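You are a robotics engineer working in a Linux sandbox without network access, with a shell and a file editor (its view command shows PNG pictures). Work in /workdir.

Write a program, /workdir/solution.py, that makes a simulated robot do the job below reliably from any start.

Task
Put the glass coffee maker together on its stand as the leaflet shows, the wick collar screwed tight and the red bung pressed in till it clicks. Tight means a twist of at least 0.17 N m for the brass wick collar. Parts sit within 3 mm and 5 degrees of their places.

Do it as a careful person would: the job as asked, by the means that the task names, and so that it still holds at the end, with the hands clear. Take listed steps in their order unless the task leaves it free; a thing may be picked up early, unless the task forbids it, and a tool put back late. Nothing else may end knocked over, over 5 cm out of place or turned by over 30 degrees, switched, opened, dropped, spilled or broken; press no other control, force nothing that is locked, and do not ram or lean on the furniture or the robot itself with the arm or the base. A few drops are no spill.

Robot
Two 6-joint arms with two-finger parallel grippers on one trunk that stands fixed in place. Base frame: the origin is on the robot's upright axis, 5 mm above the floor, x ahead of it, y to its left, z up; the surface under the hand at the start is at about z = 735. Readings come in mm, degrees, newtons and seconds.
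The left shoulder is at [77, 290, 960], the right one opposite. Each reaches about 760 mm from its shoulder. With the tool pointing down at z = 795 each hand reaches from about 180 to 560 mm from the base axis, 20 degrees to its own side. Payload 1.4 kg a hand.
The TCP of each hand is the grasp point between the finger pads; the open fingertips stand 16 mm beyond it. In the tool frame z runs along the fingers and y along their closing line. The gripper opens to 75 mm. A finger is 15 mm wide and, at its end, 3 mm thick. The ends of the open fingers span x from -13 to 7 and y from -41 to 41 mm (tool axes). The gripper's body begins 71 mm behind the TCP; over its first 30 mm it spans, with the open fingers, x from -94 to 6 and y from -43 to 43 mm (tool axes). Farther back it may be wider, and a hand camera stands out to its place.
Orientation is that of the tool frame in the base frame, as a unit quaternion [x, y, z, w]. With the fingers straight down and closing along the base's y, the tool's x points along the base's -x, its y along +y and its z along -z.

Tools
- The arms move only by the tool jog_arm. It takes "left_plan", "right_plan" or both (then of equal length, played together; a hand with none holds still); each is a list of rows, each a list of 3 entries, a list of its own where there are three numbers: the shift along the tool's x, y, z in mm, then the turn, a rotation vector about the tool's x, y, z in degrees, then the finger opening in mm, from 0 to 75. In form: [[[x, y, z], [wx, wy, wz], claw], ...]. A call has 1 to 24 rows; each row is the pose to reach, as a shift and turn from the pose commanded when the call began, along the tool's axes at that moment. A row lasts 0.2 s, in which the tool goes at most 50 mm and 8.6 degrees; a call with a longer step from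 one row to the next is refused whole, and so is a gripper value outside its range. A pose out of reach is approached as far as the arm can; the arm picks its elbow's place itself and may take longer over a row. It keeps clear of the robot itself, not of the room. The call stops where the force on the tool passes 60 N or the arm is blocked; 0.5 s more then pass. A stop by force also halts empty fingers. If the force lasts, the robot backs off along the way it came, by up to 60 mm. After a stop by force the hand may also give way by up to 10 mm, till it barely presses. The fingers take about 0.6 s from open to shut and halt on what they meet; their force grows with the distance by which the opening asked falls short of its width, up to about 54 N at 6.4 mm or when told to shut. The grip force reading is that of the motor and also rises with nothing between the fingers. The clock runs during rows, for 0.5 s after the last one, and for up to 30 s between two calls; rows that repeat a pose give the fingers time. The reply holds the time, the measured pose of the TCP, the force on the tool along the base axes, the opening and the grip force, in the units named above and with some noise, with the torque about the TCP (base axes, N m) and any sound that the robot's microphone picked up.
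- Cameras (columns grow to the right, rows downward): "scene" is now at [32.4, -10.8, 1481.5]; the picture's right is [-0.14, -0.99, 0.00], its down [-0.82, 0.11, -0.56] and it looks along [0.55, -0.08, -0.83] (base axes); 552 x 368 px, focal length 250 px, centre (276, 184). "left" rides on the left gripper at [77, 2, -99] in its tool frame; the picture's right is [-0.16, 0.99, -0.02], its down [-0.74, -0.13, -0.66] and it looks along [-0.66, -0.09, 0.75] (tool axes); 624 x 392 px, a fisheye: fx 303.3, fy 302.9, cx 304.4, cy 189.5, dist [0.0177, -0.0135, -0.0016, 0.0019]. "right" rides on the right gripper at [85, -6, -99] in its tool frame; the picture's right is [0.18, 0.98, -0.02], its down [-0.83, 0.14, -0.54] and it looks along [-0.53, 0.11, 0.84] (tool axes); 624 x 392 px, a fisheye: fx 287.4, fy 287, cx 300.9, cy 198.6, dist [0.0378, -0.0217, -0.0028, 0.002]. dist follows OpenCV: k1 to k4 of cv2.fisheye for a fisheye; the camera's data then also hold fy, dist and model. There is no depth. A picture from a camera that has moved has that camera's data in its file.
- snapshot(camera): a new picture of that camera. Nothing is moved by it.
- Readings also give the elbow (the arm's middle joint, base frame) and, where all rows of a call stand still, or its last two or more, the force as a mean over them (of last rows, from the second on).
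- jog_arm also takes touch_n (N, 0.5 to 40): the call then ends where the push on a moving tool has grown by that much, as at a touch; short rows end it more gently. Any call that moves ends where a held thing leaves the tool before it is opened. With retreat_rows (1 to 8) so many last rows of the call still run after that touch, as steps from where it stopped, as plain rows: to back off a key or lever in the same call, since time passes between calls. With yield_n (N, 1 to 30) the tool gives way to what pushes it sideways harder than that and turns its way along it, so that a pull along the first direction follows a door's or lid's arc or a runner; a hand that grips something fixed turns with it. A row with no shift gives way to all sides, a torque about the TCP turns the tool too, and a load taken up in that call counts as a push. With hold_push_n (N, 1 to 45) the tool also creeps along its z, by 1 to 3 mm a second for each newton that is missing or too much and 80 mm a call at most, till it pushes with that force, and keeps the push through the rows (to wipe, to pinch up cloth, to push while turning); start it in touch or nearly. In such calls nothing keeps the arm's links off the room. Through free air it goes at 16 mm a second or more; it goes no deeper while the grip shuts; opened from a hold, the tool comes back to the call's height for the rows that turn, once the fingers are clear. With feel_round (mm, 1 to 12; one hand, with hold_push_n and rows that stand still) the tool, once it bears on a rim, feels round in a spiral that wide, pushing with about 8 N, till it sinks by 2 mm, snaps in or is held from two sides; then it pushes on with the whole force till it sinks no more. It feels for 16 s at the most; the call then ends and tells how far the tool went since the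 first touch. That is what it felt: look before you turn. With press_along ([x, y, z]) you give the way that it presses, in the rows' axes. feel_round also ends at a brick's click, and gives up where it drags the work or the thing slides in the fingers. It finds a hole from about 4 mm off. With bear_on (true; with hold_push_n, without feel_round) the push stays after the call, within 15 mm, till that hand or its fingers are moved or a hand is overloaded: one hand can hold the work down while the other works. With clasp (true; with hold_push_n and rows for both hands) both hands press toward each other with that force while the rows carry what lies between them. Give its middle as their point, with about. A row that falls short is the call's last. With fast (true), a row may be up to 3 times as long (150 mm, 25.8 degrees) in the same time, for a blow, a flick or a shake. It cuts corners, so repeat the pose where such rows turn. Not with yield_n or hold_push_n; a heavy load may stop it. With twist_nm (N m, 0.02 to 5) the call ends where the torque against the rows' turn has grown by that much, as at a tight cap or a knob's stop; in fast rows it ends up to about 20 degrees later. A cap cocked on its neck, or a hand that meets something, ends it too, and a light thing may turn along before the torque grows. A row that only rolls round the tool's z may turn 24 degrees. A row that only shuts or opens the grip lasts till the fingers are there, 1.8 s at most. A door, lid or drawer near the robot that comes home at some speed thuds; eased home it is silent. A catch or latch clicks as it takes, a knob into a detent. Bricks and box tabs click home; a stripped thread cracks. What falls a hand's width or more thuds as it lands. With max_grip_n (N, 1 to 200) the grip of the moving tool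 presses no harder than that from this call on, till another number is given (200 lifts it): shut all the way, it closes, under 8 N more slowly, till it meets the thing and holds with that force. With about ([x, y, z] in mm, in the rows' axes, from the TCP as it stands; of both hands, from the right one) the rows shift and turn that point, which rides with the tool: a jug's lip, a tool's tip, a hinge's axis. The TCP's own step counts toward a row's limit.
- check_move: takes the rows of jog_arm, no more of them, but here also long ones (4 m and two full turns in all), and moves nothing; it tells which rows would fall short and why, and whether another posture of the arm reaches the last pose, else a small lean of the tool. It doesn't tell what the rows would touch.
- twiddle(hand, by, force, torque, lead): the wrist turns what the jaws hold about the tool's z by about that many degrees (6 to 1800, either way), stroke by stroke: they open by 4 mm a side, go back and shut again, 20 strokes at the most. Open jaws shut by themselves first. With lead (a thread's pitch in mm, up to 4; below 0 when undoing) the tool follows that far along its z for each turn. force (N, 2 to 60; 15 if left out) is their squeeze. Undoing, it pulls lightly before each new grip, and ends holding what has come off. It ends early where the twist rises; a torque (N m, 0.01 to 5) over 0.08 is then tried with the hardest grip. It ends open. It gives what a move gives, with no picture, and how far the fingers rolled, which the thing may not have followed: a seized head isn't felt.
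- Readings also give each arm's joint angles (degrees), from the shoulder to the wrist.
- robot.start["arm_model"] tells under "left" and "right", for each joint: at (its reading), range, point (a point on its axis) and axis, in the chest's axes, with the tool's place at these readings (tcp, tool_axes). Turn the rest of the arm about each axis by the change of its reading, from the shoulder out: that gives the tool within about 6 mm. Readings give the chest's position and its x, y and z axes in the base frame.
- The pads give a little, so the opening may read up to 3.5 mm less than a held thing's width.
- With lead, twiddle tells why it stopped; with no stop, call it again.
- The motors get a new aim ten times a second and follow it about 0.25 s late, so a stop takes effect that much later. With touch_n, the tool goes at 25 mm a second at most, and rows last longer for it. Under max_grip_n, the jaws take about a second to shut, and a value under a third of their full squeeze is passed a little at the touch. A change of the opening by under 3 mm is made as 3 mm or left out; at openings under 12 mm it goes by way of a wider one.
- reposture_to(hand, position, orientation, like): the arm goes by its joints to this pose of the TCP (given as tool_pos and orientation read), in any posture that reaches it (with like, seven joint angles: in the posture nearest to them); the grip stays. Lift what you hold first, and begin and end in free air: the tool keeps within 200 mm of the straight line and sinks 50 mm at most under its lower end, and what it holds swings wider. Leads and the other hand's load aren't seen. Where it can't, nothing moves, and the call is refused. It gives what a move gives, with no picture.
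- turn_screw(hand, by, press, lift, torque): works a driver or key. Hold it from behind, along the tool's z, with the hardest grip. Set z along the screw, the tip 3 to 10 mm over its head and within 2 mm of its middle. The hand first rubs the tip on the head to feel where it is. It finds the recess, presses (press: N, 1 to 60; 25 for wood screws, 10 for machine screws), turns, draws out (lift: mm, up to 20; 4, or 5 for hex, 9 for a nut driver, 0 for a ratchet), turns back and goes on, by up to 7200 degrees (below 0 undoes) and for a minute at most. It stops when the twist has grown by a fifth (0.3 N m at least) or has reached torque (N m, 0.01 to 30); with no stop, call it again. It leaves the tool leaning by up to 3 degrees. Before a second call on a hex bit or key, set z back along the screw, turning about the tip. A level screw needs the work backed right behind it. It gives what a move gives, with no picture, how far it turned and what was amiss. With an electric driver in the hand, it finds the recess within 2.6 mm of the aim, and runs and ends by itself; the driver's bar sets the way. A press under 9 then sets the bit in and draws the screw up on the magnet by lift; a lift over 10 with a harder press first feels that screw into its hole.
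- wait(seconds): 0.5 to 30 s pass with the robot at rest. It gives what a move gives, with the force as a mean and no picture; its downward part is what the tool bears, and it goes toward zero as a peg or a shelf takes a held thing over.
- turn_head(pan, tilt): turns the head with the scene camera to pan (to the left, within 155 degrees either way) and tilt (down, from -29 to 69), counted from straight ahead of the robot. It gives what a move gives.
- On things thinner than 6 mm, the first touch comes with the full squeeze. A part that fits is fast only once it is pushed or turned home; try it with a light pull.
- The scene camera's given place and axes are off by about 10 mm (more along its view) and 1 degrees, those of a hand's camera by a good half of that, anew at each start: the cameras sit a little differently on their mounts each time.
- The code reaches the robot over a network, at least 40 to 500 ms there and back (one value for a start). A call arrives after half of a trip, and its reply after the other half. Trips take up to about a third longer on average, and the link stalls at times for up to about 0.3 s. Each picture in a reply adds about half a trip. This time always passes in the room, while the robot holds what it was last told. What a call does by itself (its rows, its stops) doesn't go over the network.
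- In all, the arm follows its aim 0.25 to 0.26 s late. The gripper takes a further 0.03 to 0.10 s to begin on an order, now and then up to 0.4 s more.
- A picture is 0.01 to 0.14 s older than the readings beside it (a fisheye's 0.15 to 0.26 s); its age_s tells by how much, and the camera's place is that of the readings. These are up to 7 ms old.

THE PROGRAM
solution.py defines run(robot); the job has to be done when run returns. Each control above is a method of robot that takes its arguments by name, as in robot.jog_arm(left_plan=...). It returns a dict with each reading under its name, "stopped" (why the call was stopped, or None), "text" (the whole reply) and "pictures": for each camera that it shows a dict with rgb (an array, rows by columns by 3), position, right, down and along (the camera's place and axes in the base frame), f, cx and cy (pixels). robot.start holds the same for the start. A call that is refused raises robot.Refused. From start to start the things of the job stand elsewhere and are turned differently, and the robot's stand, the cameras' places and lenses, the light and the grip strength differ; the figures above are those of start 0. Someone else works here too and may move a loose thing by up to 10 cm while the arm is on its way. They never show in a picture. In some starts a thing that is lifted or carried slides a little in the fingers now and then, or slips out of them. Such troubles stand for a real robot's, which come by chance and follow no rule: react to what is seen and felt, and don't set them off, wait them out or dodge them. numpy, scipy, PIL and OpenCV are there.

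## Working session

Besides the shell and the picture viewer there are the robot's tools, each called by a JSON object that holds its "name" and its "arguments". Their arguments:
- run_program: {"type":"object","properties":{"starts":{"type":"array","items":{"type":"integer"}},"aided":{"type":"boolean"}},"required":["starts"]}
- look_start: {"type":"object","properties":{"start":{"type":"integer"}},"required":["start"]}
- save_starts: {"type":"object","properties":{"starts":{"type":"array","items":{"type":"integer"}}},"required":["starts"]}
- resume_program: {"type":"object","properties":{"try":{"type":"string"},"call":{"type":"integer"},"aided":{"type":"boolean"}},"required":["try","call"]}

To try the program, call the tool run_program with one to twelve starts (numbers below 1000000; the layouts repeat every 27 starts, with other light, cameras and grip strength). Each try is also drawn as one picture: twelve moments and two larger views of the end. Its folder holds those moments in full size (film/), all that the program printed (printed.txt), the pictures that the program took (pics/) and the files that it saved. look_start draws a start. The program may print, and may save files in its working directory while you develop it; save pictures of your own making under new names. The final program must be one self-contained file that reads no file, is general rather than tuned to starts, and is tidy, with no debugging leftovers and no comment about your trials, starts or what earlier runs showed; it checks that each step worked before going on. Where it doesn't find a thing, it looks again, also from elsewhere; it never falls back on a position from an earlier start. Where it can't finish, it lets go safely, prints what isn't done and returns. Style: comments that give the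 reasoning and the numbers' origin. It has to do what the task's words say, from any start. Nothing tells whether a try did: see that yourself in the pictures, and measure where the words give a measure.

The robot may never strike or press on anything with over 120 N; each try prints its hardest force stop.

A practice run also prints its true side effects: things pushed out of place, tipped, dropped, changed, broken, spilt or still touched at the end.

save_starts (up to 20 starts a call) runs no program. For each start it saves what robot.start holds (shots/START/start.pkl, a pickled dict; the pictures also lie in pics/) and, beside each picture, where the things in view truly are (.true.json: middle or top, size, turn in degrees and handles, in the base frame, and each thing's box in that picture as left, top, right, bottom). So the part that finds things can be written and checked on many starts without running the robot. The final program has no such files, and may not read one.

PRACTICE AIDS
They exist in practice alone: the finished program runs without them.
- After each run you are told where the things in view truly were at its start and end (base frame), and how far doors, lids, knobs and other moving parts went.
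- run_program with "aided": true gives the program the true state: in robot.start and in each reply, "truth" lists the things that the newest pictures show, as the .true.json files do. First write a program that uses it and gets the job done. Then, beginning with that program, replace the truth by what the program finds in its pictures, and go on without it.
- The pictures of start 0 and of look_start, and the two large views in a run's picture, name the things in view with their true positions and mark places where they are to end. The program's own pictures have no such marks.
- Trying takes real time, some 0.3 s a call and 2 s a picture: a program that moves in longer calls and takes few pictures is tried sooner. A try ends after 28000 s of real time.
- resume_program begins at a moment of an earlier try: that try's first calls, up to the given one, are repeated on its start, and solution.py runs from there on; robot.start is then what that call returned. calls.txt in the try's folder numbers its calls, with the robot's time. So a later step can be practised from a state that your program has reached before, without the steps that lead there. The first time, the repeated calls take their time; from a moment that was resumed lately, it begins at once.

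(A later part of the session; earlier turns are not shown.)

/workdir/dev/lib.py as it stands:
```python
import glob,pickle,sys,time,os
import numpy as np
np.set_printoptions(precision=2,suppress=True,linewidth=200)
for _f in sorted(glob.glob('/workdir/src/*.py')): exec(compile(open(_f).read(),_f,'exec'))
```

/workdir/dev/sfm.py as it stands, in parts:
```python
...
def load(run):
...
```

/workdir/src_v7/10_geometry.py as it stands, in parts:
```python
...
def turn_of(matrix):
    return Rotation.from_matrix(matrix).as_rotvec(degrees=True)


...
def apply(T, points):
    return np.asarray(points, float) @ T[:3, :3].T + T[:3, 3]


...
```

```bash
cd /workdir && cat src/40_shapes.py src/45_parts.py; cat dev/kv.py dev/full.py dev/dryall.sh; ls; ls runs 2>/dev/null | tail -30
```

```text
# ------------------------------------------------------------------- shapes

def circle(radius, height, spacing):
    """Points round a level circle, and their tangents."""
    a = np.linspace(0, 2 * np.pi, max(8, int(2 * np.pi * radius / spacing)), endpoint=False)
    return np.c_[radius * np.cos(a), radius * np.sin(a), np.full_like(a, height)], np.c_[-np.sin(a), np.cos(a), 0 * a]


class Lathe:
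    """A part that is round about its z axis, with z = 0 at its foot.

    outline is the closed cross-section as (radius, height), anticlockwise. circles are the creases
    and colour changes that show in a picture, walls the stretches of outline whose silhouette does.
    """

    def __init__(self, outline, circles, walls):
        self.outline, self.circles, self.walls = np.array(outline, float), circles, walls
        self.radius, self.height = self.outline.max(0)
        section = np.zeros((int(4 * self.height) + 241, int(4 * self.radius) + 121), np.uint8)
        mirrored = np.where(self.outline[:, :1] == 0, self.outline - [30, 0], self.outline)
        cv2.fillPoly(section, [np.round(4 * (mirrored + [0, 30])).astype(np.int32)], 1)
        self.field = (ndimage.distance_transform_edt(1 - section) - ndimage.distance_transform_edt(section)) / 4
        # Points 8 mm apart stand for the part when it is carried past things.
        rings = np.vstack([np.linspace(p, q, int(np.linalg.norm(q - p) / 8) + 1, endpoint=False)
                           for p, q in zip(self.outline[:-1], self.outline[1:])])
        self.surface = np.vstack([circle(r, z, 8)[0] for r, z in rings])

    def distance(self, points):
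        """Signed distance to the surface, from a table in quarter millimetres that reaches 30 mm out."""
        row, column = 4 * (points[..., 2] + 30), 4 * np.hypot(points[..., 0], points[..., 1])
        i, j = np.clip(row, 0, self.field.shape[0] - 1), np.minimum(column, self.field.shape[1] - 1)
        return self.field[(i + 0.5).astype(int), (j + 0.5).astype(int)] + np.hypot(row - i, column - j) / 4

    def edges(self, eye, spacing):
        """Points on the lines that an eye at this place may see, and their tangents."""
        points, tangents = [np.zeros((0, 3))], [np.zeros((0, 3))]
        for r, z in self.circles:
            rim, along = circle(r, z, spacing)
            points.append(rim)
            tangents.append(along)
        for r0, z0, r1, z1 in self.walls:
            # The silhouette of a cone is the line along which its normal is square to the sight line.
            cosine = (r0 + (r1 - r0) / (z1 - z0) * (eye[2] - z0)) / max(np.hypot(eye[0], eye[1]), 1e-6)
            if abs(cosine) < 0.97:
                n = max(1, int(np.hypot(r1 - r0, z1 - z0) / spacing))
                t = (np.arange(n)[:, None] + 0.5) / n
                for a in np.arctan2(eye[1], eye[0]) + np.arccos(cosine) * np.array([1, -1]):
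                    foot, head = np.array([r0 * np.cos(a), r0 * np.sin(a), z0]), np.array([r1 * np.cos(a), r1 * np.sin(a), z1])
                    points.append(foot + t * (head - foot))
                    tangents.append(np.tile(unit(head - foot), (n, 1)))
        return np.vstack(points), np.vstack(tangents)


class Upper:
    """A shape of which only the edges above some height count."""

    def __init__(self, shape, level):
        self.shape, self.level, self.height, self.distance = shape, level, shape.height + level, shape.distance

    def edges(self, eye, spacing):
        points, tangents = self.shape.edges(eye, spacing)
        return points[points[:, 2] >= self.level], tangents[points[:, 2] >= self.level]


def cylinder(radius, height):
    return Lathe([(0, 0), (radius, 0), (radius, height), (0, height)], [], [])


def arc(radius, centre, first, last, count=10):
    """Outline of a ball's belt between two heights."""
    a = np.linspace(np.arcsin((first - centre) / radius), np.arcsin((last - centre) / radius), count)
    return [(radius * np.cos(t), centre + radius * np.sin(t)) for t in a]


def stretches(outline):
    return [(*p, *q) for p, q in zip(outline[:-1], outline[1:])]


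def box_distance(points, centre, half, rounding=0.0):
    """Signed distance to an upright box with rounded corners."""
    q = np.abs(points - centre) - half + [rounding, rounding, 0]
    level = np.hypot(*np.maximum(q[..., :2], 0).T).T + np.minimum(q[..., :2].max(-1), 0) - rounding
    return np.hypot(np.maximum(level, 0), np.maximum(q[..., 2], 0)) + np.minimum(np.maximum(level, q[..., 2]), 0)


class Stand:
    """The stand, with its origin on the table under the ring's middle and x toward its post.

    The guide for the burner is a U of low rails that opens toward -x.
    """

    PLATE_TOP = 14.0
    radius, height = 115.0, 90.0
    ring = Lathe([(29.5, 74.5), (37, 74.5), (37, 84), (30.5, 84)],
                 circles=[(37, 84), (37, 74.5), (30.5, 84), (29.5, 74.5)], walls=[(37, 74.5, 37, 84)])
    post = Lathe([(0, 13), (9, 13), (9, 20), (5.2, 23), (5.2, 86), (0, 90)], circles=[], walls=[(5.2, 25, 5.2, 72)])
    post_place = np.array([53.0, 0.0, 0.0])
    # Straight edges of the half with y > 0: plate's top and foot, rails' top and foot, lead-in.
    lines = np.array([(-97, 0, 13, -97, 40, 13), (-79, 58, 13, 55, 58, 13), (73, 40, 13, 73, 0, 13),
                      (-97, 0, 0, -97, 40, 0), (-79, 58, 0, 55, 58, 0),
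                      (-20, 26.4, 19, 25, 26.4, 19), (26.5, 25, 19, 26.5, 0, 19),
                      (-20, 26.4, 13, 25, 26.4, 13), (26.5, 25, 13, 26.5, 0, 13), (-40, 31.5, 19, -24, 27.2, 19)], float)

    def distance(self, points):
        half = np.where([False, True, False], np.abs(points), points)
        return np.min([box_distance(points, [-12, 0, 6.5], [85, 58, 6.5], 18),
                       self.ring.distance(points), self.post.distance(points - self.post_place),
                       box_distance(points, [44, 0, 79], [8, 5, 4.5]),
                       box_distance(half, [5, 30.5, 16], [28, 4.1, 3]), box_distance(half, [-33, 34, 16], [10, 4.5, 3]),
                       box_distance(points, [30, 0, 16], [3.5, 34, 3])], 0)

    def edges(self, eye, spacing):
        ring, post = self.ring.edges(eye, spacing), self.post.edges(eye - self.post_place, spacing)
        points, tangents = [ring[0], post[0] + self.post_place], [ring[1], post[1]]
        for line in np.vstack([self.lines, self.lines * [1, -1, 1, 1, -1, 1]]):
            count = int(np.linalg.norm(line[3:] - line[:3]) / spacing) + 1
            points.append(line[:3] + (np.arange(count)[:, None] + 0.5) / count * (line[3:] - line[:3]))
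            tangents.append(np.tile(unit(line[3:] - line[:3]), (count, 1)))
        return np.vstack(points), np.vstack(tangents)


# All sizes are measured from close pictures of the parts, good to about half a millimetre.
GLOBE_BALL = arc(44.3, 42.5, 13.0, 81.0)
SHAPES = {
    "stand": Stand(),
    "collar": Lathe([(0, 0), (15, 0), (15, 12.5), (11, 14.3), (3.7, 14.5), (3.7, 19.5), (2, 22), (0, 22)],
                    circles=[(15, 0), (15, 12.5), (3.7, 14.5)], walls=[(15, 0, 15, 12.5), (3.7, 14.5, 3.7, 19.5)]),
    "burner": Lathe([(0, 0), (26, 0), (26, 23.2), (19.5, 30), (10, 31), (10, 38), (6.5, 38), (6.5, 25), (0, 25)],
                    circles=[(26, 0), (26, 23.2), (10, 38), (6.5, 38)],
                    walls=[(26, 0, 26, 23.2), (26, 23.2, 19.5, 30), (10, 31, 10, 38)]),
    "lamp": Lathe([(0, 0), (26, 0), (26, 23.2), (19.5, 30), (15, 30.4), (15, 43), (11, 44.8), (3.7, 45), (3.7, 50), (2, 52.5), (0, 52.5)],
                  circles=[(26, 0), (26, 23.2), (15, 30.5), (15, 43), (3.7, 45)],    # the burner with its collar screwed on
                  walls=[(26, 0, 26, 23.2), (26, 23.2, 19.5, 30), (15, 30.5, 15, 43), (3.7, 45, 3.7, 50)]),
    "bung": Lathe([(7, 0), (15.2, 0), (17.4, 4), (17.4, 14.3), (22, 14.3), (22, 26.7), (8, 26.7), (7, 23)],
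                  circles=[(15.2, 0), (22, 14.3), (22, 26.7), (8, 26.7)], walls=[(17.4, 4, 17.4, 14.3), (22, 14.3, 22, 26.7)]),
    "lid": Lathe([(0, 0), (30, 0), (30, 6.6), (38, 6.6), (38, 9.6), (10, 16), (11, 18), (11, 33), (8, 35), (0, 35)],
                 circles=[(30, 0), (38, 6.6), (38, 9.6), (11, 33)], walls=[(11, 18, 11, 33)]),
    "globe": Lathe([(0, 0), (27, 0), (28, 9), (36, 9), (36, 11.3)] + GLOBE_BALL
                   + [(20.5, 93), (21.2, 93), (21.2, 122.3), (20.5, 125), (17.7, 125), (17.7, 85), (0, 85)],
                   circles=[(27, 0), (36, 9), (36, 11.3), (21.2, 93), (21.2, 122.3), (17.7, 125)],
                   walls=[(21.2, 93, 21.2, 122.3)] + stretches(GLOBE_BALL)),
    "funnel": Lathe([(4.2, 0), (6, 0), (6, 100), (13, 100), (13, 111), (36, 138), (36, 184), (36.7, 184), (36.7, 192),
                     (33, 192), (33, 139), (4.2, 108)],
                    circles=[(6, 0), (13, 100), (36.7, 184), (36.7, 192), (33, 192)],
                    walls=[(36.7, 184, 36.7, 192), (36, 138, 36, 184), (13, 111, 36, 138), (13, 100, 13, 111), (6, 0, 6, 100)]),
    "rod": Lathe([(0, 0), (3.5, 0), (3.5, 24), (11.3, 35), (3.8, 42), (3.8, 77), (6.6, 79), (6.6, 96), (3.7, 97.5), (0, 97.5)],
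                 circles=[(3.7, 97.5)],
                 walls=[(3.3, 3, 3.3, 23), (5.4, 26, 11.3, 35), (11.3, 35, 3.8, 42), (3.8, 42, 3.8, 77), (6.6, 79, 6.6, 96)]),
}
# The leans at which a part can rest on the table: on the edges of its outline's hull that its middle is over.
RESTS = {"stand": (), "collar": (0, 90, 144), "burner": (0, 90, 140, 180), "lamp": (0, 90, 119), "bung": (0, 66, 90, 180),
         "lid": (0, 139, 180), "globe": (0, 45, 77, 107), "funnel": (78, 89, 180), "rod": (94,)}
TOPPLING = 25.0    # from a smaller lean than this, each part that can stand drops onto its foot


def resting(name, spot, tilt, yaw=0.0):
    """The pose of a part that rests with its middle over a spot, its top tilted toward the yaw."""
    R = turn([0, 0, yaw]) @ turn([0, tilt, 0])
    points = SHAPES[name].surface @ R.T
    return pose(spot - [*points[:, :2].mean(0), points[:, 2].min()], R)
exec(open('/workdir/dev/vw.py').read())
def pic(p): return p if p['rgb'].ndim==3 else dict(p,rgb=cv2.imdecode(p['rgb'],1)[...,::-1])
def keep(run):
    first,E,K,L=pickle.load(open(f'runs/{run}/keep.pkl','rb'));M={h:ArmModel(first,h) for h in HANDS}
    for h in HANDS: M[h].error[:]=E[h]
    V={k[1]:View(k[2],pic(k[3]),M,k[4],k[5],k[6]) for k in K if k[0]=='view'}
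    return M,V,[k for k in K if k[0]=='fit'],L
def keep2(run,nos):
    first,E,K,L=pickle.load(open(f'runs/{run}/keep.pkl','rb'));M={h:ArmModel(first,h) for h in HANDS}
    for h in HANDS: M[h].error[:]=E[h]
    V={k[1]:View(k[2],pic(k[3]),M,k[4],k[5],k[6]) for k in K if k[0]=='view' and k[1] in nos}
    return M,V,[k for k in K if k[0]=='fit'],L
def showfits(run,sel=None,out='v/a.png',cols=4,size=380,half=None,dots=True):
    M,V,F,L=keep(run);ims=[]
    for i,f in enumerate(F):
        if sel is not None and i not in sel and i-len(F) not in sel: continue
        _,n,level,start,spread,pivot,T,S=f;sh=SHAPES[n.strip('^')];sh2=Upper(sh,level) if level else sh
        if level: sh2.radius=sh.radius
        for no,fr,o in S:
            if no in V: ims.append(lab(overlay(V[no],[(sh2,fr@T)],half,[(SHAPES[a],b) for a,b in o],size,dots),f'{i} {n} v{no}'))
    grid(ims,cols,out)
def rig_of(path):
    d=pickle.load(open(path,'rb'));w=World();r=Rig(type('R0',(),dict(start=d['start'])),w);r.reply=d['reply']
    for h in HANDS: r.models[h].error[:]=d['err'][h]
    for k,v in d['rig'].items(): setattr(r,k,v)
    w.table,w.places,w.loose=d['table'],d['places'],d['loose'];w.fixtures=[(cylinder(a,b),T) for a,b,T in d['fixtures']];w.clutter=None if d['clutter'] is None else cKDTree(d['clutter'])
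    w.top=d.get('top');w.slots=d.get('slots');S=Sight(r);return r,S,Handler(r,S)
if __name__=='__main__' and len(sys.argv)>1: showfits(sys.argv[1],[int(a) for a in sys.argv[2:]] or None)
trace(Job,'workplace','start_collar','run_down','lift_lamp','take_body','wrench','place_lamp','slide_lamp','assemble','press_bung','lay_aside','recover')
trace(Handler,'insert','enter','is_home','close_on','set_down','stopover','turn_over');trace(Sight,'review','check','measure_grip','refresh','tour')
Berth.__repr__=lambda s:str(s.position.round(1))
import traceback
def after(cls,n,f):
    g=getattr(cls,n)
    def k(s,*a,**kw):
        out=g(s,*a,**kw);f(s,out,*a,**kw);return out
    setattr(cls,n,k)
def tr(r,n):
    t=r.robot.truth.get('burner' if n=='lamp' else n);return '' if not t else f"| true {t['centre'][:2]} foot {t['foot_top_z'][0]} tilt {t['tilt']}"
def rel(r):
    t=r.robot.truth;return wrap(t['collar']['yaw']-t['burner']['yaw']) if 'collar' in t and 'burner' in t else ''
after(Job,'twist',lambda s,t,h:log('   twist %.3f'%t))
def _fo(s,ok,h,poses,pace,force=(0,0,0),*a,**k):
    if all(s.opening[x]==0 for x in HANDS) and s.width(OTHER[h])>40: log('     w yaw %.1f'%hand_yaw(s.tool(h)),'M',s.reply[h+'_wrist_torque'][2],s.reply[OTHER[h]+'_wrist_torque'][2],'lag6 %.1f'%(s.aim[h]-s.motors[h])[5],'rel',rel(s))
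    elif pace==5 and a: log('     lift F %.1f'%force[2],(s.tool(h)-poses[-1])[:3,3].round(1),'z %.0f'%s.tool(h)[2,3],'ang %.1f'%apart(s.tool(h),poses[-1])[1])
    elif s.opening[h]==27: log('     p',np.round(force[2]),s.tool(h)[:3,3].round(1),s.reply[h+'_force'],list(k),tr(s,'bung'))
after(Rig,'follow',_fo)
def _ea(s,o,h,T,rows=2):
    if rows>2: n,g=s.loads[h];log('   ease in',n,(s.held(h)[:3,3]-(T@g)[:3,3]).round(1),tr(s,n))
after(Rig,'ease',_ea)
after(Handler,'close_on',lambda s,o,h,n,*a,**k:log('   closed',o,s.rig.width(h),tr(s.rig,n),*(('rel',rel(s.rig),tr(s.rig,'collar')) if n=='lamp' else ())))
after(Sight,'measure_grip',lambda s,o,h:log('   grip',o,s.rig.held(h)[:3,3].round(1),'lean %.1f'%lean(s.rig.held(h)),tr(s.rig,s.rig.loads[h][0])))
after(Handler,'is_home',lambda s,o,n,h:log('   home',o,tr(s.rig,n)))
_ad=Rig.adapt
def _adapt(s,h):
    m=s.models[h];lag=m.chain(s.motors[h])[0][:3,3]-m.chain(s.aim[h]-s.drag[h])[0][:3,3]
    if lag[2]>5 or np.hypot(*lag[:2])>7-0.5*min(lag[2],0): log('   LAG',h,lag.round(1),s.aim_unsure[h],list(s.loads))
    return _ad(s,h)
Rig.adapt=_adapt
_ff=Sight.find_fallen
def ff(s,n,v):
    q=QUIET[0];QUIET[0]=True
    try: f=_ff(s,n,v)
    finally: QUIET[0]=q
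    log('   fallen',n,middle(n,f.T).round(1),'lean %.0f head %.0f share %.2f n %d'%(lean(f.T),bearing(f.T[:3,2]),f.share,f.count),tr(s.rig,n));return f
Sight.find_fallen=ff
def job_of(robot,path=None):
    r=begin(robot,path);j=Job.__new__(Job);j.rig,j.world=r,r.world;j.sight=Sight(r);j.handler=Handler(r,j.sight);return j
def go(robot,path=None,first=0,last=99,pre=None):
    j=job_of(robot,path);r=j.rig;cnt=[0]
    def wrapped(step):
        def f():
            try: step()
            except Exception as e:
                log('TROUBLE',r.robot.n,repr(e),' < '.join(f.name for f in traceback.extract_tb(e.__traceback__)[::-1] if len(f.name)>1));tell(r,*r.robot.fresh);cnt[0]+=1;mark(r,f'trouble{cnt[0]}');raise
        return f
    try:
        if pre: pre(j)
        for k,(text,step) in enumerate(j.steps()):
            if first<=k<=last:
                QUIET[0]=k==0
                if not j.attempt(text,wrapped(step)): log('FAILED',text);break
                mark(r,f'step{k}')
                if k==0: log({n:T[:3,3].round(1).tolist() for n,T in r.world.places.items()});tell(r,*r.robot.truth)
        j.attempt('clear',wrapped(j.withdraw))
    finally: finish(r)
cd /workdir; V=1 OMP_NUM_THREADS=1 python3 dev/dry.py 0 1 2 3 4 5 6 > v/d1.txt & V=1 OMP_NUM_THREADS=1 python3 dev/dry.py 7 8 9 10 11 12 13 > v/d2.txt; wait; cat v/d1.txt v/d2.txt
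__pycache__
dev
pics
runs
shots
solution.py
src
src_old
src_v1
src_v2
src_v3
src_v4
src_v5
src_v6
src_v7
start0
v
033_start2
033_start28
033_start3
033_start31
033_start5
033_start8
033_start9
034_start28
035_start27
035_start28
035_start29
035_start30
035_start31
035_start32
035_start33
035_start34
035_start35
035_start36
035_start37
035_start38
036_start11
037_start27
037_start28
037_start29
037_start30
037_start32
037_start33
037_start35
037_start37
037_start38
```

```bash
cd /workdir && cat dev/pnp3.py; cat dev/dry.py | head -150
```

```text
exec(open('dev/lib.py').read())
A=[dict(o,run=p.split('/')[1]) for p in glob.glob('runs/*/pnp.pkl') for o in pickle.load(open(p,'rb'))[22:] if o['n']>40]
for o in A: o['e']=np.linalg.norm(apply(o['T'],[0,0,180])-apply(o['T0'],[0,0,180]))
for lo,hi in zip([20,28,32,36,40,44,48,52,56,60,70,90,120],[28,32,36,40,44,48,52,56,60,70,90,120,175]):
    e=np.array([o['e'] for o in A if lo<=o['q'][2]<hi])
    if len(e): print(lo,hi,len(e),'med %.1f'%np.median(e),np.sort(e)[::-1][:12].round(1))
exec(open('/workdir/dev/vw.py').read())
import traceback
STIFFNESS=STIFFNESS*1e9;FRICTION=FRICTION*0;TREMOR=TREMOR*0;BACKLASH=BACKLASH*0
class Stub:
    def __init__(s,r,h): s.hands={h:r.tool(h) for h in HANDS};s.loads={};s.name=h
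def fit_shape(shape,start,*a,**k): return Fit(start,0.8,100)
Sight.sighting=lambda s,v,n,f=BASE:(v,f,[])
VERB=os.environ.get('V')
def job_for(s,edit=None):
    st=pickle.load(open(glob.glob(f'runs/01[45]_start{s}')[0]+'/survey.pkl','rb'))[0];E,places,table,clutter=pickle.load(open(f'dev/w{s}.pkl','rb'))
    j=Job(type('R0',(),dict(start=st)));r=j.rig;w=j.world;r.reply=dict(r.reply);r.n=0;r.looks=0;r.rows=0
    for h in HANDS: r.models[h].error[:]=E[h];r.motors[h]=r.aim[h]=r.solve(h,hand_pose(h,*REST))
    w.table=table;w.places={k:v.copy() for k,v in places.items()};w.loose=set(places)-{'funnel','rod'};w.clutter=None if clutter is None else cKDTree(getattr(clutter,'data',clutter))
    w.top=PLOTS[...,0]>270
    w.slots={n:w.places[n] for n in RACK_POSTS}
    feet={name:np.r_[w.places[name][:2,3],w.table] for name in RACK_POSTS}
    w.fixtures=[(RACK_POSTS[name],pose(foot)) for name,foot in feet.items()]+[(RACK_BOARD,pose(foot)) for foot in np.linspace(*feet.values(),3)]
    if edit: edit(w)
    def jog(h,aims,**o):
        r.n+=1;r.rows+=len(aims);r.motors[h]=r.aim[h]=aims[-1];r.reply[h+'_wrist_torque']=[0,0,1];return True
    def grip(h,o,**k):
        r.opening[h]=float(o);wd=o
        if o==0:
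            tip=apply(r.tool(h),[0,0,6]);near=[n for n,T in w.places.items() if n in HOLDS and np.linalg.norm(apply(T,hold_for(n,grip_pitch(spun(inverse(r.tool(h))@T,0))).height*UP)-tip)<12]
            wd=hold_for(near[0],grip_pitch(inverse(r.tool(h))@w.places[near[0]])).width if near else 52 if OTHER[h] in r.loads else 0
        r.reply[h+'_width']=wd;r.n+=1;return wd
    def look(h): r.looks+=1;return Stub(r,h)
    r.jog,r.grip,r.look,r.call=jog,grip,look,lambda *a,**k:r.reply;r.heard='snap'
    return j
NOTES=[]
def note(cls,n,f):
    g=getattr(cls,n)
    def k(s,*a,**kw):
        out=g(s,*a,**kw);t=f(s,out,*a,**kw)
        if t: NOTES.append(t)
        return out
    setattr(cls,n,k)
note(Handler,'pick',lambda s,o,n,p:f'{n}:{p.hand[0]}{p.pitch:.0f}({p.score:.0f})')
note(Handler,'put',lambda s,o,h,p:f'put{p[0][0]:.0f},{p[0][1]:.0f}'+(f'/{p.tilt:.0f}' if p.tilt else ''))
note(Job,'push_stance',lambda s,o,d:f'push:{o[0][0]}')
note(Sight,'watch',lambda s,o,h,p,count=2,*a,**k:f'w{len(o)}' if len(o)<count else '')
note(Handler,'release',lambda s,o,h:(f'drop{(s.world.places["rod"][2,3]-s.home("rod")[2]):.0f}' if 'rod' in s.world.places and s.world.places['rod'][2,3]>s.world.table+100 and 'lid' in s.world.loose else ''))
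_ex=Rig.explore
def ex(*a):
    t=time.time();w=_ex(*a);NOTES.append(f'RRT{w and len(w)}/{time.time()-t:.1f}s');return w
Rig.explore=staticmethod(ex)
_route=Rig.route
def route(s,h,goal):
    w=_route(s,h,goal)
    if w is None and VERB:
        M=s.models[h]
        for q in (s.motors[h],goal): T=M.true_chain(q)[0];print('  noway',h,q.round(),T[:3,3].round(),'room %.1f'%s.clearance(h,q),s.width(h),list(s.loads.values())[0][0] if s.loads else '')
        print('  ',{k:v[:2,3].round().tolist() for k,v in s.world.places.items()},s.tool(OTHER[h])[:3,3].round())
    return w
Rig.route=route
def dry(s,edit=None):
    j=job_for(s,edit);NOTES.clear();t=time.time();w=j.world;P=w.places['stand']
    try:
        for text,step in j.steps()[1:]: step()
    except Exception as e:
        NOTES.append('FAIL '+text+': '+repr(e))
        if not isinstance(e,Trouble) or VERB: print(' < '.join(f'{f.name}:{f.lineno}' for f in traceback.extract_tb(e.__traceback__)[::-1]))
    print(s,P[:2,3].round(),round(bearing(P[:3,0])),f'{time.time()-t:.0f}s calls {j.rig.n} rows {j.rig.rows} looks {j.rig.looks}',*NOTES,flush=True)
if __name__=='__main__':
    for s in sys.argv[1:]: dry(int(s))
```

```bash
cd /workdir && cat dev/pnp.py dev/pnp2.py; python3 dev/pnp3.py; ls runs/*/pnp.pkl; cat src/30_calib.py
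```

```text
exec(open('dev/kv.py').read().split("if __name")[0])
def study(run):
    first,E,K,L=pickle.load(open(f'runs/{run}/keep.pkl','rb'));M={h:ArmModel(first,h) for h in HANDS}
    for h in HANDS: M[h].error[:]=E[h]
    V=[];last={}
    for k in K:
        if k[0]=='view' and all(np.abs(k[4][k[2]]-q).max()>4 for q in last.setdefault(k[2],[])):
            last[k[2]].append(k[4][k[2]]);v=View(k[2],pic(k[3]),M,k[4],k[5],k[6]);v.no=k[1];v.features=find_features(v);v.smooth=v.rgb=v.depth=None;V.append(v)
    owner,point,pixels,size=feature_tracks(V);count=point.max()+1;n=len(V);of=[owner==i for i in range(n)]
    rays=np.zeros((len(owner),3))
    for v,o in zip(V,of): rays[o]=v.lens.rays(pixels[o])@v.T[:3,:3].T
    eyes=np.array([v.T[:3,3] for v in V])[owner];ac=1.0005*np.eye(3)-rays[:,:,None]*rays[:,None,:]
    X=np.linalg.solve(sum_by(point,ac,count),sum_by(point,ac@(eyes+500*rays)[...,None],count))[...,0]
    Q=np.array([v.joints[v.name] for v in V]);D=np.zeros((n,6));prior=np.where(np.arange(n)[:,None]<22,0.15,1.5)*np.ones(6);T0=[v.T for v in V]
    for tol in [20]*4+[8]*3+[3]*4+[1.5]*4+[0.8]*6:
        miss,bp,be=-pixels,np.zeros((len(owner),2,3)),np.zeros((len(owner),2,6))
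        for i,(v,o) in enumerate(zip(V,of)):
            v.joints[v.name]=Q[i]+D[i];v.place()
            if o.any(): s,bp[o],e=error_jacobian(v,X[point[o]]);be[o]=e[...,:6];miss[o]+=s
        dist=np.linalg.norm(miss,axis=1);w=(2/(1+(dist/tol)**2)/np.maximum(1,size/4)**2)[:,None,None]
        wp,we=(w*bp).transpose(0,2,1),(w*be).transpose(0,2,1)
        Hpp=np.linalg.inv(sum_by(point,wp@bp,count)*(1+1e-4*np.eye(3))+1e-6*np.eye(3));gp=sum_by(point,wp@miss[...,None],count).ravel()
        B=we@bp;r=(owner[:,None,None]*6+np.arange(6)[:,None]+0*np.arange(3));c=(point[:,None,None]*3+np.arange(3)+0*np.arange(6)[:,None])
        W=sparse.coo_matrix((B.ravel(),(r.ravel(),c.ravel())),(6*n,3*count)).tocsr();Hi=sparse.bsr_matrix((Hpp,np.arange(count),np.arange(count+1))).tocsr()
        H=sparse.bsr_matrix((sum_by(owner,we@be,n),np.arange(n),np.arange(n+1))).toarray()-(W@Hi@W.T).toarray()+np.diag(prior.ravel()**-2)
        g=sum_by(owner,we@miss[...,None],n).ravel()-W@(Hi@gp)+(D/prior**2).ravel();st=-np.linalg.solve(H,g)
        mv=-(Hi@(gp+W.T@st)).reshape(-1,3);X+=mv*np.minimum(1,300/np.maximum(np.linalg.norm(mv,axis=1),1e-9))[:,None];D+=st.reshape(-1,6)
    C=np.linalg.inv(H);S=np.sqrt(np.diag(C)).reshape(-1,6)
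    out=[dict(no=v.no,h=v.name,q=Q[i],d=D[i],s=S[i],C=C[6*i:6*i+6,6*i:6*i+6],n=int((of[i]&(dist<1)).sum()),load=v.loads.get(v.name,[''])[0],T0=T0[i],T=v.T,sag=M[v.name].sag(Q[i])) for i,v in enumerate(V)]
    pickle.dump(out,open(f'runs/{run}/pnp.pkl','wb'));return out
if __name__=='__main__':
    for run in sys.argv[1:]: study(run)
exec(open('dev/lib.py').read())
for o in pickle.load(open(f'runs/{sys.argv[1]}/pnp.pkl','rb'))[22:]:
    if o['h']==sys.argv[2] and o['n']>15: print(o['no'],o['q'].round().astype(int),'d',o['d'].round(1),'s%.1f'%o['s'].max(),o['n'],'dp',(o['T']-o['T0'])[:3,3].round().astype(int),'dr',turn_of(o['T'][:3,:3]@o['T0'][:3,:3].T).round(1),o['load'])
20 28 8 med 4.1 [10.7  8.3  8.   7.   1.2  0.8  0.4  0.4]
28 32 10 med 2.4 [14.9 11.9  6.5  6.   2.7  2.   1.9  1.   0.9  0.5]
32 36 8 med 3.3 [9.6 8.  6.3 4.5 2.1 1.4 1.2 0.9]
36 40 8 med 1.9 [4.2 2.7 2.3 2.2 1.5 1.3 1.1 0.8]
40 44 13 med 1.6 [7.6 6.1 3.  2.8 2.3 1.9 1.6 1.3 1.3 1.  0.7 0.2]
44 48 12 med 1.5 [3.4 2.8 2.6 2.3 1.8 1.5 1.5 1.4 1.3 0.9 0.8 0.8]
48 52 14 med 1.9 [4.2 3.7 3.4 2.9 2.1 2.  1.9 1.8 1.8 1.4 1.2 1.2]
52 56 14 med 1.8 [3.9 2.9 2.8 2.8 2.8 2.1 1.9 1.7 1.4 1.3 1.2 0.8]
56 60 31 med 1.6 [6.5 4.1 3.1 2.9 2.9 2.7 2.5 2.5 2.1 1.9 1.8 1.8]
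60 70 81 med 2.2 [19.   7.4  5.8  5.1  4.7  4.6  4.2  4.1  3.6  3.5  3.5  3.5]
70 90 181 med 1.5 [5.6 5.6 5.5 4.8 4.6 4.5 4.4 4.2 4.2 4.1 3.7 3.7]
90 120 366 med 1.5 [5.5 5.2 4.8 4.1 4.1 4.  3.9 3.9 3.7 3.7 3.5 3.4]
120 175 346 med 1.7 [5.2 5.1 4.8 4.5 4.4 4.3 4.2 4.1 4.1 3.9 3.9 3.9]
runs/033_start0/pnp.pkl
runs/033_start10/pnp.pkl
runs/033_start12/pnp.pkl
runs/033_start13/pnp.pkl
runs/033_start2/pnp.pkl
runs/033_start3/pnp.pkl
runs/033_start5/pnp.pkl
runs/033_start8/pnp.pkl
runs/033_start9/pnp.pkl
runs/035_start31/pnp.pkl
runs/035_start34/pnp.pkl
runs/035_start36/pnp.pkl
runs/037_start27/pnp.pkl
runs/037_start28/pnp.pkl
runs/037_start29/pnp.pkl
runs/037_start30/pnp.pkl
runs/037_start32/pnp.pkl
runs/037_start33/pnp.pkl
runs/037_start35/pnp.pkl
runs/037_start37/pnp.pkl
runs/037_start38/pnp.pkl


# -------------------------------------------------------------- calibration

# Spread expected of ArmModel.error: the wrist's offsets make up the 2 to 6 degrees by which the
# hand may be off, the camera's figures are those of the robot's data sheet, and an arm's foot
# stands about a centimetre and a degree off its drawing.
ERROR_SPREAD = np.array([1.0, 0.5, 0.5, 3.0, 3.0, 3.0, 5.0, 5.0, 5.0, 0.6, 0.6, 0.6, 0.25, 9.0, 5.0, 3.0, 0.5, 1.0])
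ERRORS = len(ERROR_SPREAD)


def find_features(view):
    """SIFT points of a view, off the gripper: pixels, sizes and RootSIFT descriptors."""
    grey = (255 * (cv2.cvtColor(view.rgb, cv2.COLOR_RGB2GRAY) / 255.0) ** 0.7).astype(np.uint8)
    sift = cv2.SIFT_create(1200, contrastThreshold=0.015, enable_precise_upscale=True)
    keys, codes = sift.detectAndCompute(grey, cv2.erode(view.open.astype(np.uint8), np.ones((9, 9))))
    if len(keys) < 2:
        return np.zeros((2, 2)), np.ones(2), np.zeros((2, 128), np.float32)
    codes = np.sqrt(codes / codes.sum(1, keepdims=True)).astype(np.float32)
    return np.array([k.pt for k in keys]), np.array([k.size for k in keys]), codes


def match_features(a, b):
    """Index pairs of the features that two views share and that fit one epipolar geometry."""
    none = np.zeros((0, 2), int)
    if a.T[:3, 2] @ b.T[:3, 2] < 0.5:
        return none
    likeness = a.features[2] @ b.features[2].T
    i = np.arange(len(likeness))
    j, back = likeness.argmax(1), likeness.argmax(0)
    best = likeness[i, j]
    likeness[i, j] = 0
    ra, rb = a.lens.rays(a.features[0]), b.lens.rays(b.features[0][j])
    off_plane = np.cross(ra @ a.T[:3, :3].T, rb @ b.T[:3, :3].T) @ unit(b.T[:3, 3] - a.T[:3, 3])
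    keep = ((1 - best < 0.64 * (1 - likeness.max(1))) & (back[j] == i)    # Lowe's ratio, 0.8 squared
            & (np.abs(off_plane) < 0.17) & (ra[:, 2] > 0.25) & (rb[:, 2] > 0.25))
    if keep.sum() < 14:
        return none
    ra, rb = ra[keep], rb[keep]
    _, fits = cv2.findEssentialMat(ra[:, :2] / ra[:, 2:], rb[:, :2] / rb[:, 2:], np.eye(3), cv2.RANSAC, 0.999, 0.004)
    if fits is None or np.count_nonzero(fits) < 14:
        return none
    return np.c_[i[keep], j[keep]][fits.ravel() > 0]


def feature_tracks(views):
    """Features seen in three views or more: for each sighting its view, point, pixel and size."""
    for view in views:
        if view.features is None:
            view.features = find_features(view)
    first = np.cumsum([0] + [len(v.features[0]) for v in views])
    links = np.vstack([match_features(views[a], views[b]) + [first[a], first[b]]
                       for a in range(len(views)) for b in range(a)])
    count, track = connected_components(
        sparse.coo_matrix((np.ones(len(links)), links.T), (first[-1], first[-1])), directed=False)
    owner = np.repeat(np.arange(len(views)), np.diff(first))
    length = np.bincount(track)
    distinct = np.bincount(np.unique(track * len(views) + owner) // len(views), minlength=count)
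    keep = ((length >= 3) & (distinct >= 0.85 * length))[track]
    return (owner[keep], np.unique(track[keep], return_inverse=True)[1],
            np.vstack([v.features[0] for v in views])[keep], np.concatenate([v.features[1] for v in views])[keep])


def sum_by(index, values, count):
    total = np.zeros((count,) + values.shape[1:])
    np.add.at(total, index, values)
    return total


def error_jacobian(view, points):
    """Pixels of scene points, and their change with the points and with the errors of the view's arm."""
    model, (_, pivots, axes) = view.models[view.name], view.arms[view.name]
    q = apply(inverse(view.T), points)
    J = view.lens.jacobian(q)
    by_point = J @ view.T[:3, :3].T
    by_joint = np.radians(by_point @ np.cross(points[:, None] - pivots, axes).transpose(0, 2, 1))
    by_sag = by_joint @ model.sag(view.joints[view.name])[:, None]
    by_tilt = np.radians(by_point @ skew(points - pivots[0]))[..., :2]
    return view.lens.project(q), by_point, np.concatenate([by_joint, -J, np.radians(J @ skew(q)), by_sag, -by_point, by_tilt], -1)


def adjust_bundle(models, views, mounts):
    """Fit both arms' errors to the features that their cameras saw from many postures.

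    mounts gives, per hand, the camera's error as the fingers' outline shows it, with its
    information matrix. Returns the scene points that fit and the sightings that fit per hand.
    """
    owner, point, pixels, size = feature_tracks(views)
    if len(owner) < 100:
        return np.zeros((0, 3)), dict.fromkeys(HANDS, 0)
    count = point.max() + 1
    of_view = [owner == i for i in range(len(views))]
    block = {hand: slice(n * ERRORS, (n + 1) * ERRORS) for n, hand in enumerate(HANDS)}
    rays = np.zeros((len(owner), 3))
    for view, own in zip(views, of_view):
        rays[own] = view.lens.rays(pixels[own]) @ view.T[:3, :3].T
    eyes = np.array([v.T[:3, 3] for v in views])[owner]
    # Nearest point to its rays, drawn weakly to half a metre's distance where they are parallel.
    across = 1.0005 * np.eye(3) - rays[:, :, None] * rays[:, None, :]
    X = np.linalg.solve(sum_by(point, across, count), sum_by(point, across @ (eyes + 500 * rays)[..., None], count))[..., 0]
    # The tolerance (px) shrinks as the fit improves, so that false matches drop out.
    for tolerance in [20] * 4 + [8] * 3 + [3] * 4 + [1.5] * 4 + [0.8] * 8:
        miss, by_point, by_error = -pixels, np.zeros((len(owner), 2, 3)), np.zeros((len(owner), 2, 2 * ERRORS))
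        for view, own in zip(views, of_view):
            view.place()
            seen, by_point[own], by_error[own, :, block[view.name]] = error_jacobian(view, X[point[own]])
            miss[own] += seen
        distance = np.linalg.norm(miss, axis=1)
        weight = (2 / (1 + (distance / tolerance) ** 2) / np.maximum(1, size / 4) ** 2)[:, None, None]
        weighted_point, weighted_error = (weight * by_point).transpose(0, 2, 1), (weight * by_error).transpose(0, 2, 1)
        Hpp = sum_by(point, weighted_point @ by_point, count)
        Hpp = np.linalg.inv(Hpp * (1 + 1e-4 * np.eye(3)) + 1e-6 * np.eye(3))
        Hep, gp = sum_by(point, weighted_error @ by_point, count), sum_by(point, weighted_point @ miss[..., None], count)
        H = (weighted_error @ by_error).sum(0) - (Hep @ Hpp @ Hep.transpose(0, 2, 1)).sum(0)
        g = ((weighted_error @ miss[..., None]).sum(0) - (Hep @ Hpp @ gp).sum(0))[:, 0]
        for hand in HANDS:
            own, error = block[hand], models[hand].error
            H[own, own] += np.diag(ERROR_SPREAD ** -2)
            g[own] += error * ERROR_SPREAD ** -2
            H[own, own][CAMERA, CAMERA] += mounts[hand][1]
            g[own][CAMERA] += mounts[hand][1] @ (error[CAMERA] - mounts[hand][0])
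        step = -np.linalg.solve(H, g)
        move = -(Hpp @ (gp + Hep.transpose(0, 2, 1) @ step[:, None]))[..., 0]
        X += move * np.minimum(1, 300 / np.maximum(np.linalg.norm(move, axis=1), 1e-9))[:, None]
        for hand in HANDS:
            models[hand].error += step[block[hand]]
    for view in views:
        view.place()
    fits = distance < 1.0
    names = np.array([v.name for v in views])[owner]
    return X[np.bincount(point[fits], minlength=count) >= 3], {h: int((fits & (names == h)).sum()) for h in HANDS}
```

```bash
cd /workdir && cat > /tmp/a.py <<'E'
exec(open('dev/lib.py').read())
A=[dict(o,run=p.split('/')[1]) for p in glob.glob('runs/*/pnp.pkl') for o in pickle.load(open(p,'rb'))[22:] if o['n']>40]
np.set_printoptions(suppress=True,linewidth=200)
for o in A: o['e']=np.linalg.norm(apply(o['T'],[0,0,180])-apply(o['T0'],[0,0,180]))
for o in sorted(A,key=lambda o:(o['run'],o['no'])):
    if o['q'][2]<44 or o['e']>6: print(o['run'],o['no'],o['h'][0],o['q'].round().astype(int),'e %.1f'%o['e'],'d',o['d'].round(1),'s%.1f'%o['s'].max(),'dp',(o['T']-o['T0'])[:3,3].round().astype(int),'dr',turn_of(o['T'][:3,:3]@o['T0'][:3,:3].T).round(1),o['load'])
E
python3 /tmp/a.py
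```

```text
033_start0 477 r [18 44 42 72 86 -2] e 1.3 d [ 0.1 -0.4  0.9 -0.5  0.1  0.1] s0.5 dp [-1  1 -1] dr [-0.1 -0.  -0. ] 
033_start0 558 l [ 19  47  31  59  30 -44] e 1.9 d [-0.2 -0.1  0.1 -0.   0.1 -0.1] s1.2 dp [0 2 0] dr [ 0.1 -0.1  0.2] 
033_start10 472 r [33 53 26 76 89 -2] e 0.4 d [ 0.1  0.  -0.1  0.1  0.   0.1] s1.0 dp [0 0 0] dr [-0.  0. -0.] 
033_start10 483 r [32 51 31 73 88 -2] e 0.5 d [ 0.1 -0.1  0.1  0.   0.1  0.2] s0.9 dp [-1  0  0] dr [-0.1 -0.  -0.1] 
033_start10 558 l [ 16  40  42  73  26 -69] e 6.1 d [ 0.7 -0.2  0.7 -0.6 -0.1  0.5] s1.0 dp [-2 -5 -1] dr [-0.1  0.3 -0.5] 
033_start12 396 l [ 22  56  38  73  52 -70] e 1.3 d [ 0.   0.6 -1.4  0.7  0.   0.3] s1.0 dp [0 0 1] dr [0.  0.2 0.2] 
033_start12 448 r [30 51 30 73 90 -1] e 2.0 d [ 0.2 -0.4  1.  -0.6  0.   0.1] s0.8 dp [-1  1 -1] dr [-0.   0.   0.1] 
033_start12 539 l [ 17  27  66  41  33 -38] e 19.0 d [-0.9 -4.5  5.7 -0.6 -0.1 -0.9] s0.6 dp [-15  13   3] dr [ 0.2 -0.3  0.5] 
033_start12 581 l [ 13  24  69  45  31 -43] e 7.4 d [ 0.9  0.5 -1.6  0.1  1.1  1.2] s0.6 dp [ 1 -6  5] dr [ 0.4 -0.1  0.3] 
033_start13 433 l [27 48 33 85 92  0] e 0.9 d [ 0.1 -0.1  0.2 -0.1 -0.   0. ] s0.8 dp [ 0 -1  0] dr [-0.  0. -0.] 
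033_start2 411 r [23 44 43 64 89 -1] e 0.1 d [-0.  -0.1  0.1 -0.1 -0.1 -0. ] s0.6 dp [0 0 0] dr [0.1 0.  0. ] 
033_start3 434 l [33 52 27 76 91  3] e 7.0 d [ 0.1  1.6 -1.8  0.4 -0.1 -0. ] s0.9 dp [ 3 -2 -5] dr [ 0.1  0.2 -0.1] 
033_start5 520 l [ 18  56  35  77  23 -74] e 6.3 d [-0.7  0.4 -0.   1.5 -0.6 -1.1] s1.2 dp [-1  6 -3] dr [-0.3  1.   0.2] 
033_start5 550 r [26 44 41 77 90 -5] e 1.0 d [ 0.1  0.3 -0.5  0.2 -0.  -0. ] s0.7 dp [0 1 0] dr [-0.   0.   0.1] 
033_start5 595 l [ 22  53  40  66  24 -64] e 7.6 d [-0.8  0.4 -0.   0.9 -0.7 -0.8] s1.2 dp [ 1  6 -4] dr [-0.3  0.8  0.3] 
033_start8 479 r [24 46 37 79 90 -2] e 1.5 d [ 0.1 -0.2  0.4 -0.3 -0.   0.1] s0.9 dp [ 0  1 -1] dr [ 0.1 -0.1  0.1] 
033_start9 302 r [ 29  61  36  77  65 -78] e 4.5 d [-0.2 -0.8  1.9 -0.4 -0.3 -0.4] s0.9 dp [-2 -2 -2] dr [0.  0.6 0.3] 
033_start9 481 l [32 53 24 77 88 -2] e 1.2 d [ 0.  -1.   2.2 -1.2  0.   0.1] s0.9 dp [-1  0 -1] dr [-0.   0.   0.1] 
035_start31 449 r [34 45 41 66 89 -2] e 1.9 d [ 0.1 -0.1 -0.1  0.2  0.   0.2] s1.0 dp [-1  0  1] dr [ 0.   0.1 -0. ] 
035_start34 452 l [ 16  54  38  71  22 -73] e 2.2 d [ 0.  -0.1 -0.  -0.2 -0.2  0.7] s1.0 dp [-1 -1  1] dr [-0.2  0.3  0.2] 
035_start34 478 r [27 51 27 80 92  2] e 8.0 d [-0.6  1.3 -1.4 -0.1 -0.2 -0.2] s1.1 dp [ 6 -2 -5] dr [ 0.1 -0.1 -0.3] 
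035_start34 528 l [ 20  52  41  63  23 -64] e 3.0 d [-0.3  0.8 -1.1  1.  -0.4 -0.7] s1.0 dp [ 2  2 -2] dr [-0.3  0.2 -0.1] 
035_start34 557 l [ 16  56  31  76  22 -74] e 2.7 d [ 0.1 -0.5  0.4 -0.2 -0.1  0.4] s1.1 dp [-2 -1  2] dr [-0.1  0.2  0. ] 
035_start36 412 l [33 52 26 75 89 -2] e 0.8 d [ 0.  -0.3  0.7 -0.4  0.   0.2] s1.0 dp [ 0  0 -1] dr [-0.   0.   0.1] 
035_start36 510 l [ 10  40  39  82  22 -74] e 4.2 d [ 0.6  0.1 -0.2 -0.7  0.8  0.2] s1.2 dp [ 2 -4  1] dr [ 0.6 -0.8 -0.3] 
037_start27 390 l [43 54 44 31 91  0] e 2.8 d [ 0.1  0.8 -1.1  0.4  0.1  0.1] s0.6 dp [ 1 -1 -2] dr [0.1 0.1 0.1] globe
037_start27 471 r [18 45 41 72 86 -1] e 0.7 d [ 0.1 -0.2  0.5 -0.3  0.1  0.1] s0.6 dp [ 0  0 -1] dr [-0.  -0.  -0.1] 
037_start27 560 l [ 28  49  30  50  36 -33] e 6.0 d [-0.2 -0.5 -0.   0.7  0.2 -0. ] s1.2 dp [-3  4  5] dr [0.2 0.1 0.3] 
037_start27 612 l [ 24  43  40  50  33 -38] e 2.3 d [ 0.1 -0.4  0.2 -0.2  0.4  0.5] s1.1 dp [-2  0  3] dr [0.1 0.  0.4] 
037_start28 328 l [45 55 42 34 89 -4] e 2.3 d [-0.1  0.8 -1.3  0.7 -0.1 -0.1] s0.5 dp [ 2  0 -1] dr [0.1 0.1 0. ] globe
037_start28 379 r [ 34  72  38  47 137  55] e 0.8 d [ 0.   0.1 -0.1  0.1 -0.1  0.1] s0.6 dp [0 0 0] dr [0.1 0.1 0. ] bung
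037_start28 413 r [19 44 40 78 92 -5] e 1.1 d [-0.1 -0.7  1.4 -1.  -0.1 -0. ] s0.6 dp [ 0 -1 -2] dr [ 0.1 -0.2  0. ] 
037_start28 465 l [ 28  44  59  28  34 -38] e 6.5 d [-0.2  1.  -0.7 -0.5 -0.2  0.3] s0.9 dp [ 4 -1 -5] dr [-0.3  0.1  0.1] 
037_start28 563 l [ 20  44  34  61  28 -49] e 2.1 d [ 0.1 -0.4  0.3 -0.6  0.4  0.7] s1.1 dp [-1 -1  2] dr [ 0.  -0.1  0.3] 
037_start29 421 r [23 50 32 73 89 -1] e 1.0 d [ 0.1 -0.3  0.7 -0.4  0.1  0.1] s0.8 dp [-1  1  0] dr [-0. -0. -0.] 
037_start29 439 r [23 52 27 76 89 -1] e 0.4 d [ 0.1 -0.2  0.4 -0.2  0.2  0.2] s0.9 dp [0 1 0] dr [-0.1 -0.  -0.2] 
037_start30 89 l [ -1  49  40  84  69 -60] e 2.7 d [ 0.1  0.2  0.2 -0.2 -0.  -0. ] s0.6 dp [ 1 -1 -2] dr [-0.   0.2 -0.2] 
037_start30 92 l [ 10  54  31  81 110  52] e 6.5 d [ 0.3  1.3 -1.1  0.1  0.1  0.2] s0.9 dp [ 2 -3 -5] dr [ 0.1  0.2 -0.1] 
037_start30 423 l [32 54 24 77 91  3] e 8.3 d [ 0.1  1.9 -2.1  0.4 -0.3 -0.3] s1.0 dp [ 4 -2 -7] dr [ 0.   0.2 -0.5] 
037_start32 480 l [ 19  59  31  78  23 -73] e 11.9 d [-1.   1.1  0.3  0.5 -0.9 -1.2] s1.2 dp [  2   8 -11] dr [-0.5  1.   0.4] 
037_start32 503 r [25 44 41 77 90 -6] e 1.6 d [ 0.1 -0.1 -0.1  0.2 -0.   0.1] s0.8 dp [-1  1  1] dr [0.  0.  0.1] 
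037_start32 548 l [ 22  59  30  71  24 -64] e 14.9 d [-1.4  1.1  0.4  0.9 -1.2 -1.8] s1.2 dp [  4  11 -12] dr [-0.5  1.   0.3] 
037_start33 401 l [33 49 34 65 90  3] e 1.4 d [ 0.1 -0.2  0.4 -0.3 -0.   0. ] s0.5 dp [ 0 -1 -1] dr [-0.  -0.  -0.1] 
037_start33 418 l [33 47 42 59 90  3] e 1.3 d [ 0.1  0.1 -0.  -0.1  0.   0. ] s0.4 dp [ 0 -1  0] dr [ 0.  -0.  -0.1] 
037_start35 433 l [ 20  55  35  73  21 -72] e 8.0 d [-0.4 -0.6 -0.1  1.6 -0.4 -0.3] s1.2 dp [-4  5  5] dr [-0.1  0.6  0.2] 
037_start35 455 r [24 43 42 76 90 -1] e 0.2 d [-0.  -0.1  0.2 -0.1 -0.  -0. ] s0.7 dp [0 0 0] dr [0. 0. 0.] 
037_start37 441 r [33 49 35 71 89 -2] e 1.2 d [ 0.1  0.  -0.2  0.3  0.   0.2] s0.9 dp [-1  1  1] dr [-0.   0.1 -0. ] 
037_start37 461 r [33 51 30 74 89 -2] e 0.9 d [ 0.  -0.3  0.4 -0.1  0.2  0.2] s0.9 dp [-1  0  1] dr [-0.1 -0.  -0.2] 
037_start37 553 l [ 17  43  35  77  26 -69] e 9.6 d [ 1.1  0.1  0.4 -0.7 -0.1  0.7] s1.2 dp [-2 -9 -2] dr [-0.   0.5 -0.8] 
037_start38 468 l [29 51 27 79 88  4] e 10.7 d [-1.  -2.9  5.7 -2.2 -0.2  0.2] s0.7 dp [-2  8  0] dr [0.  0.6 1.1] 
```

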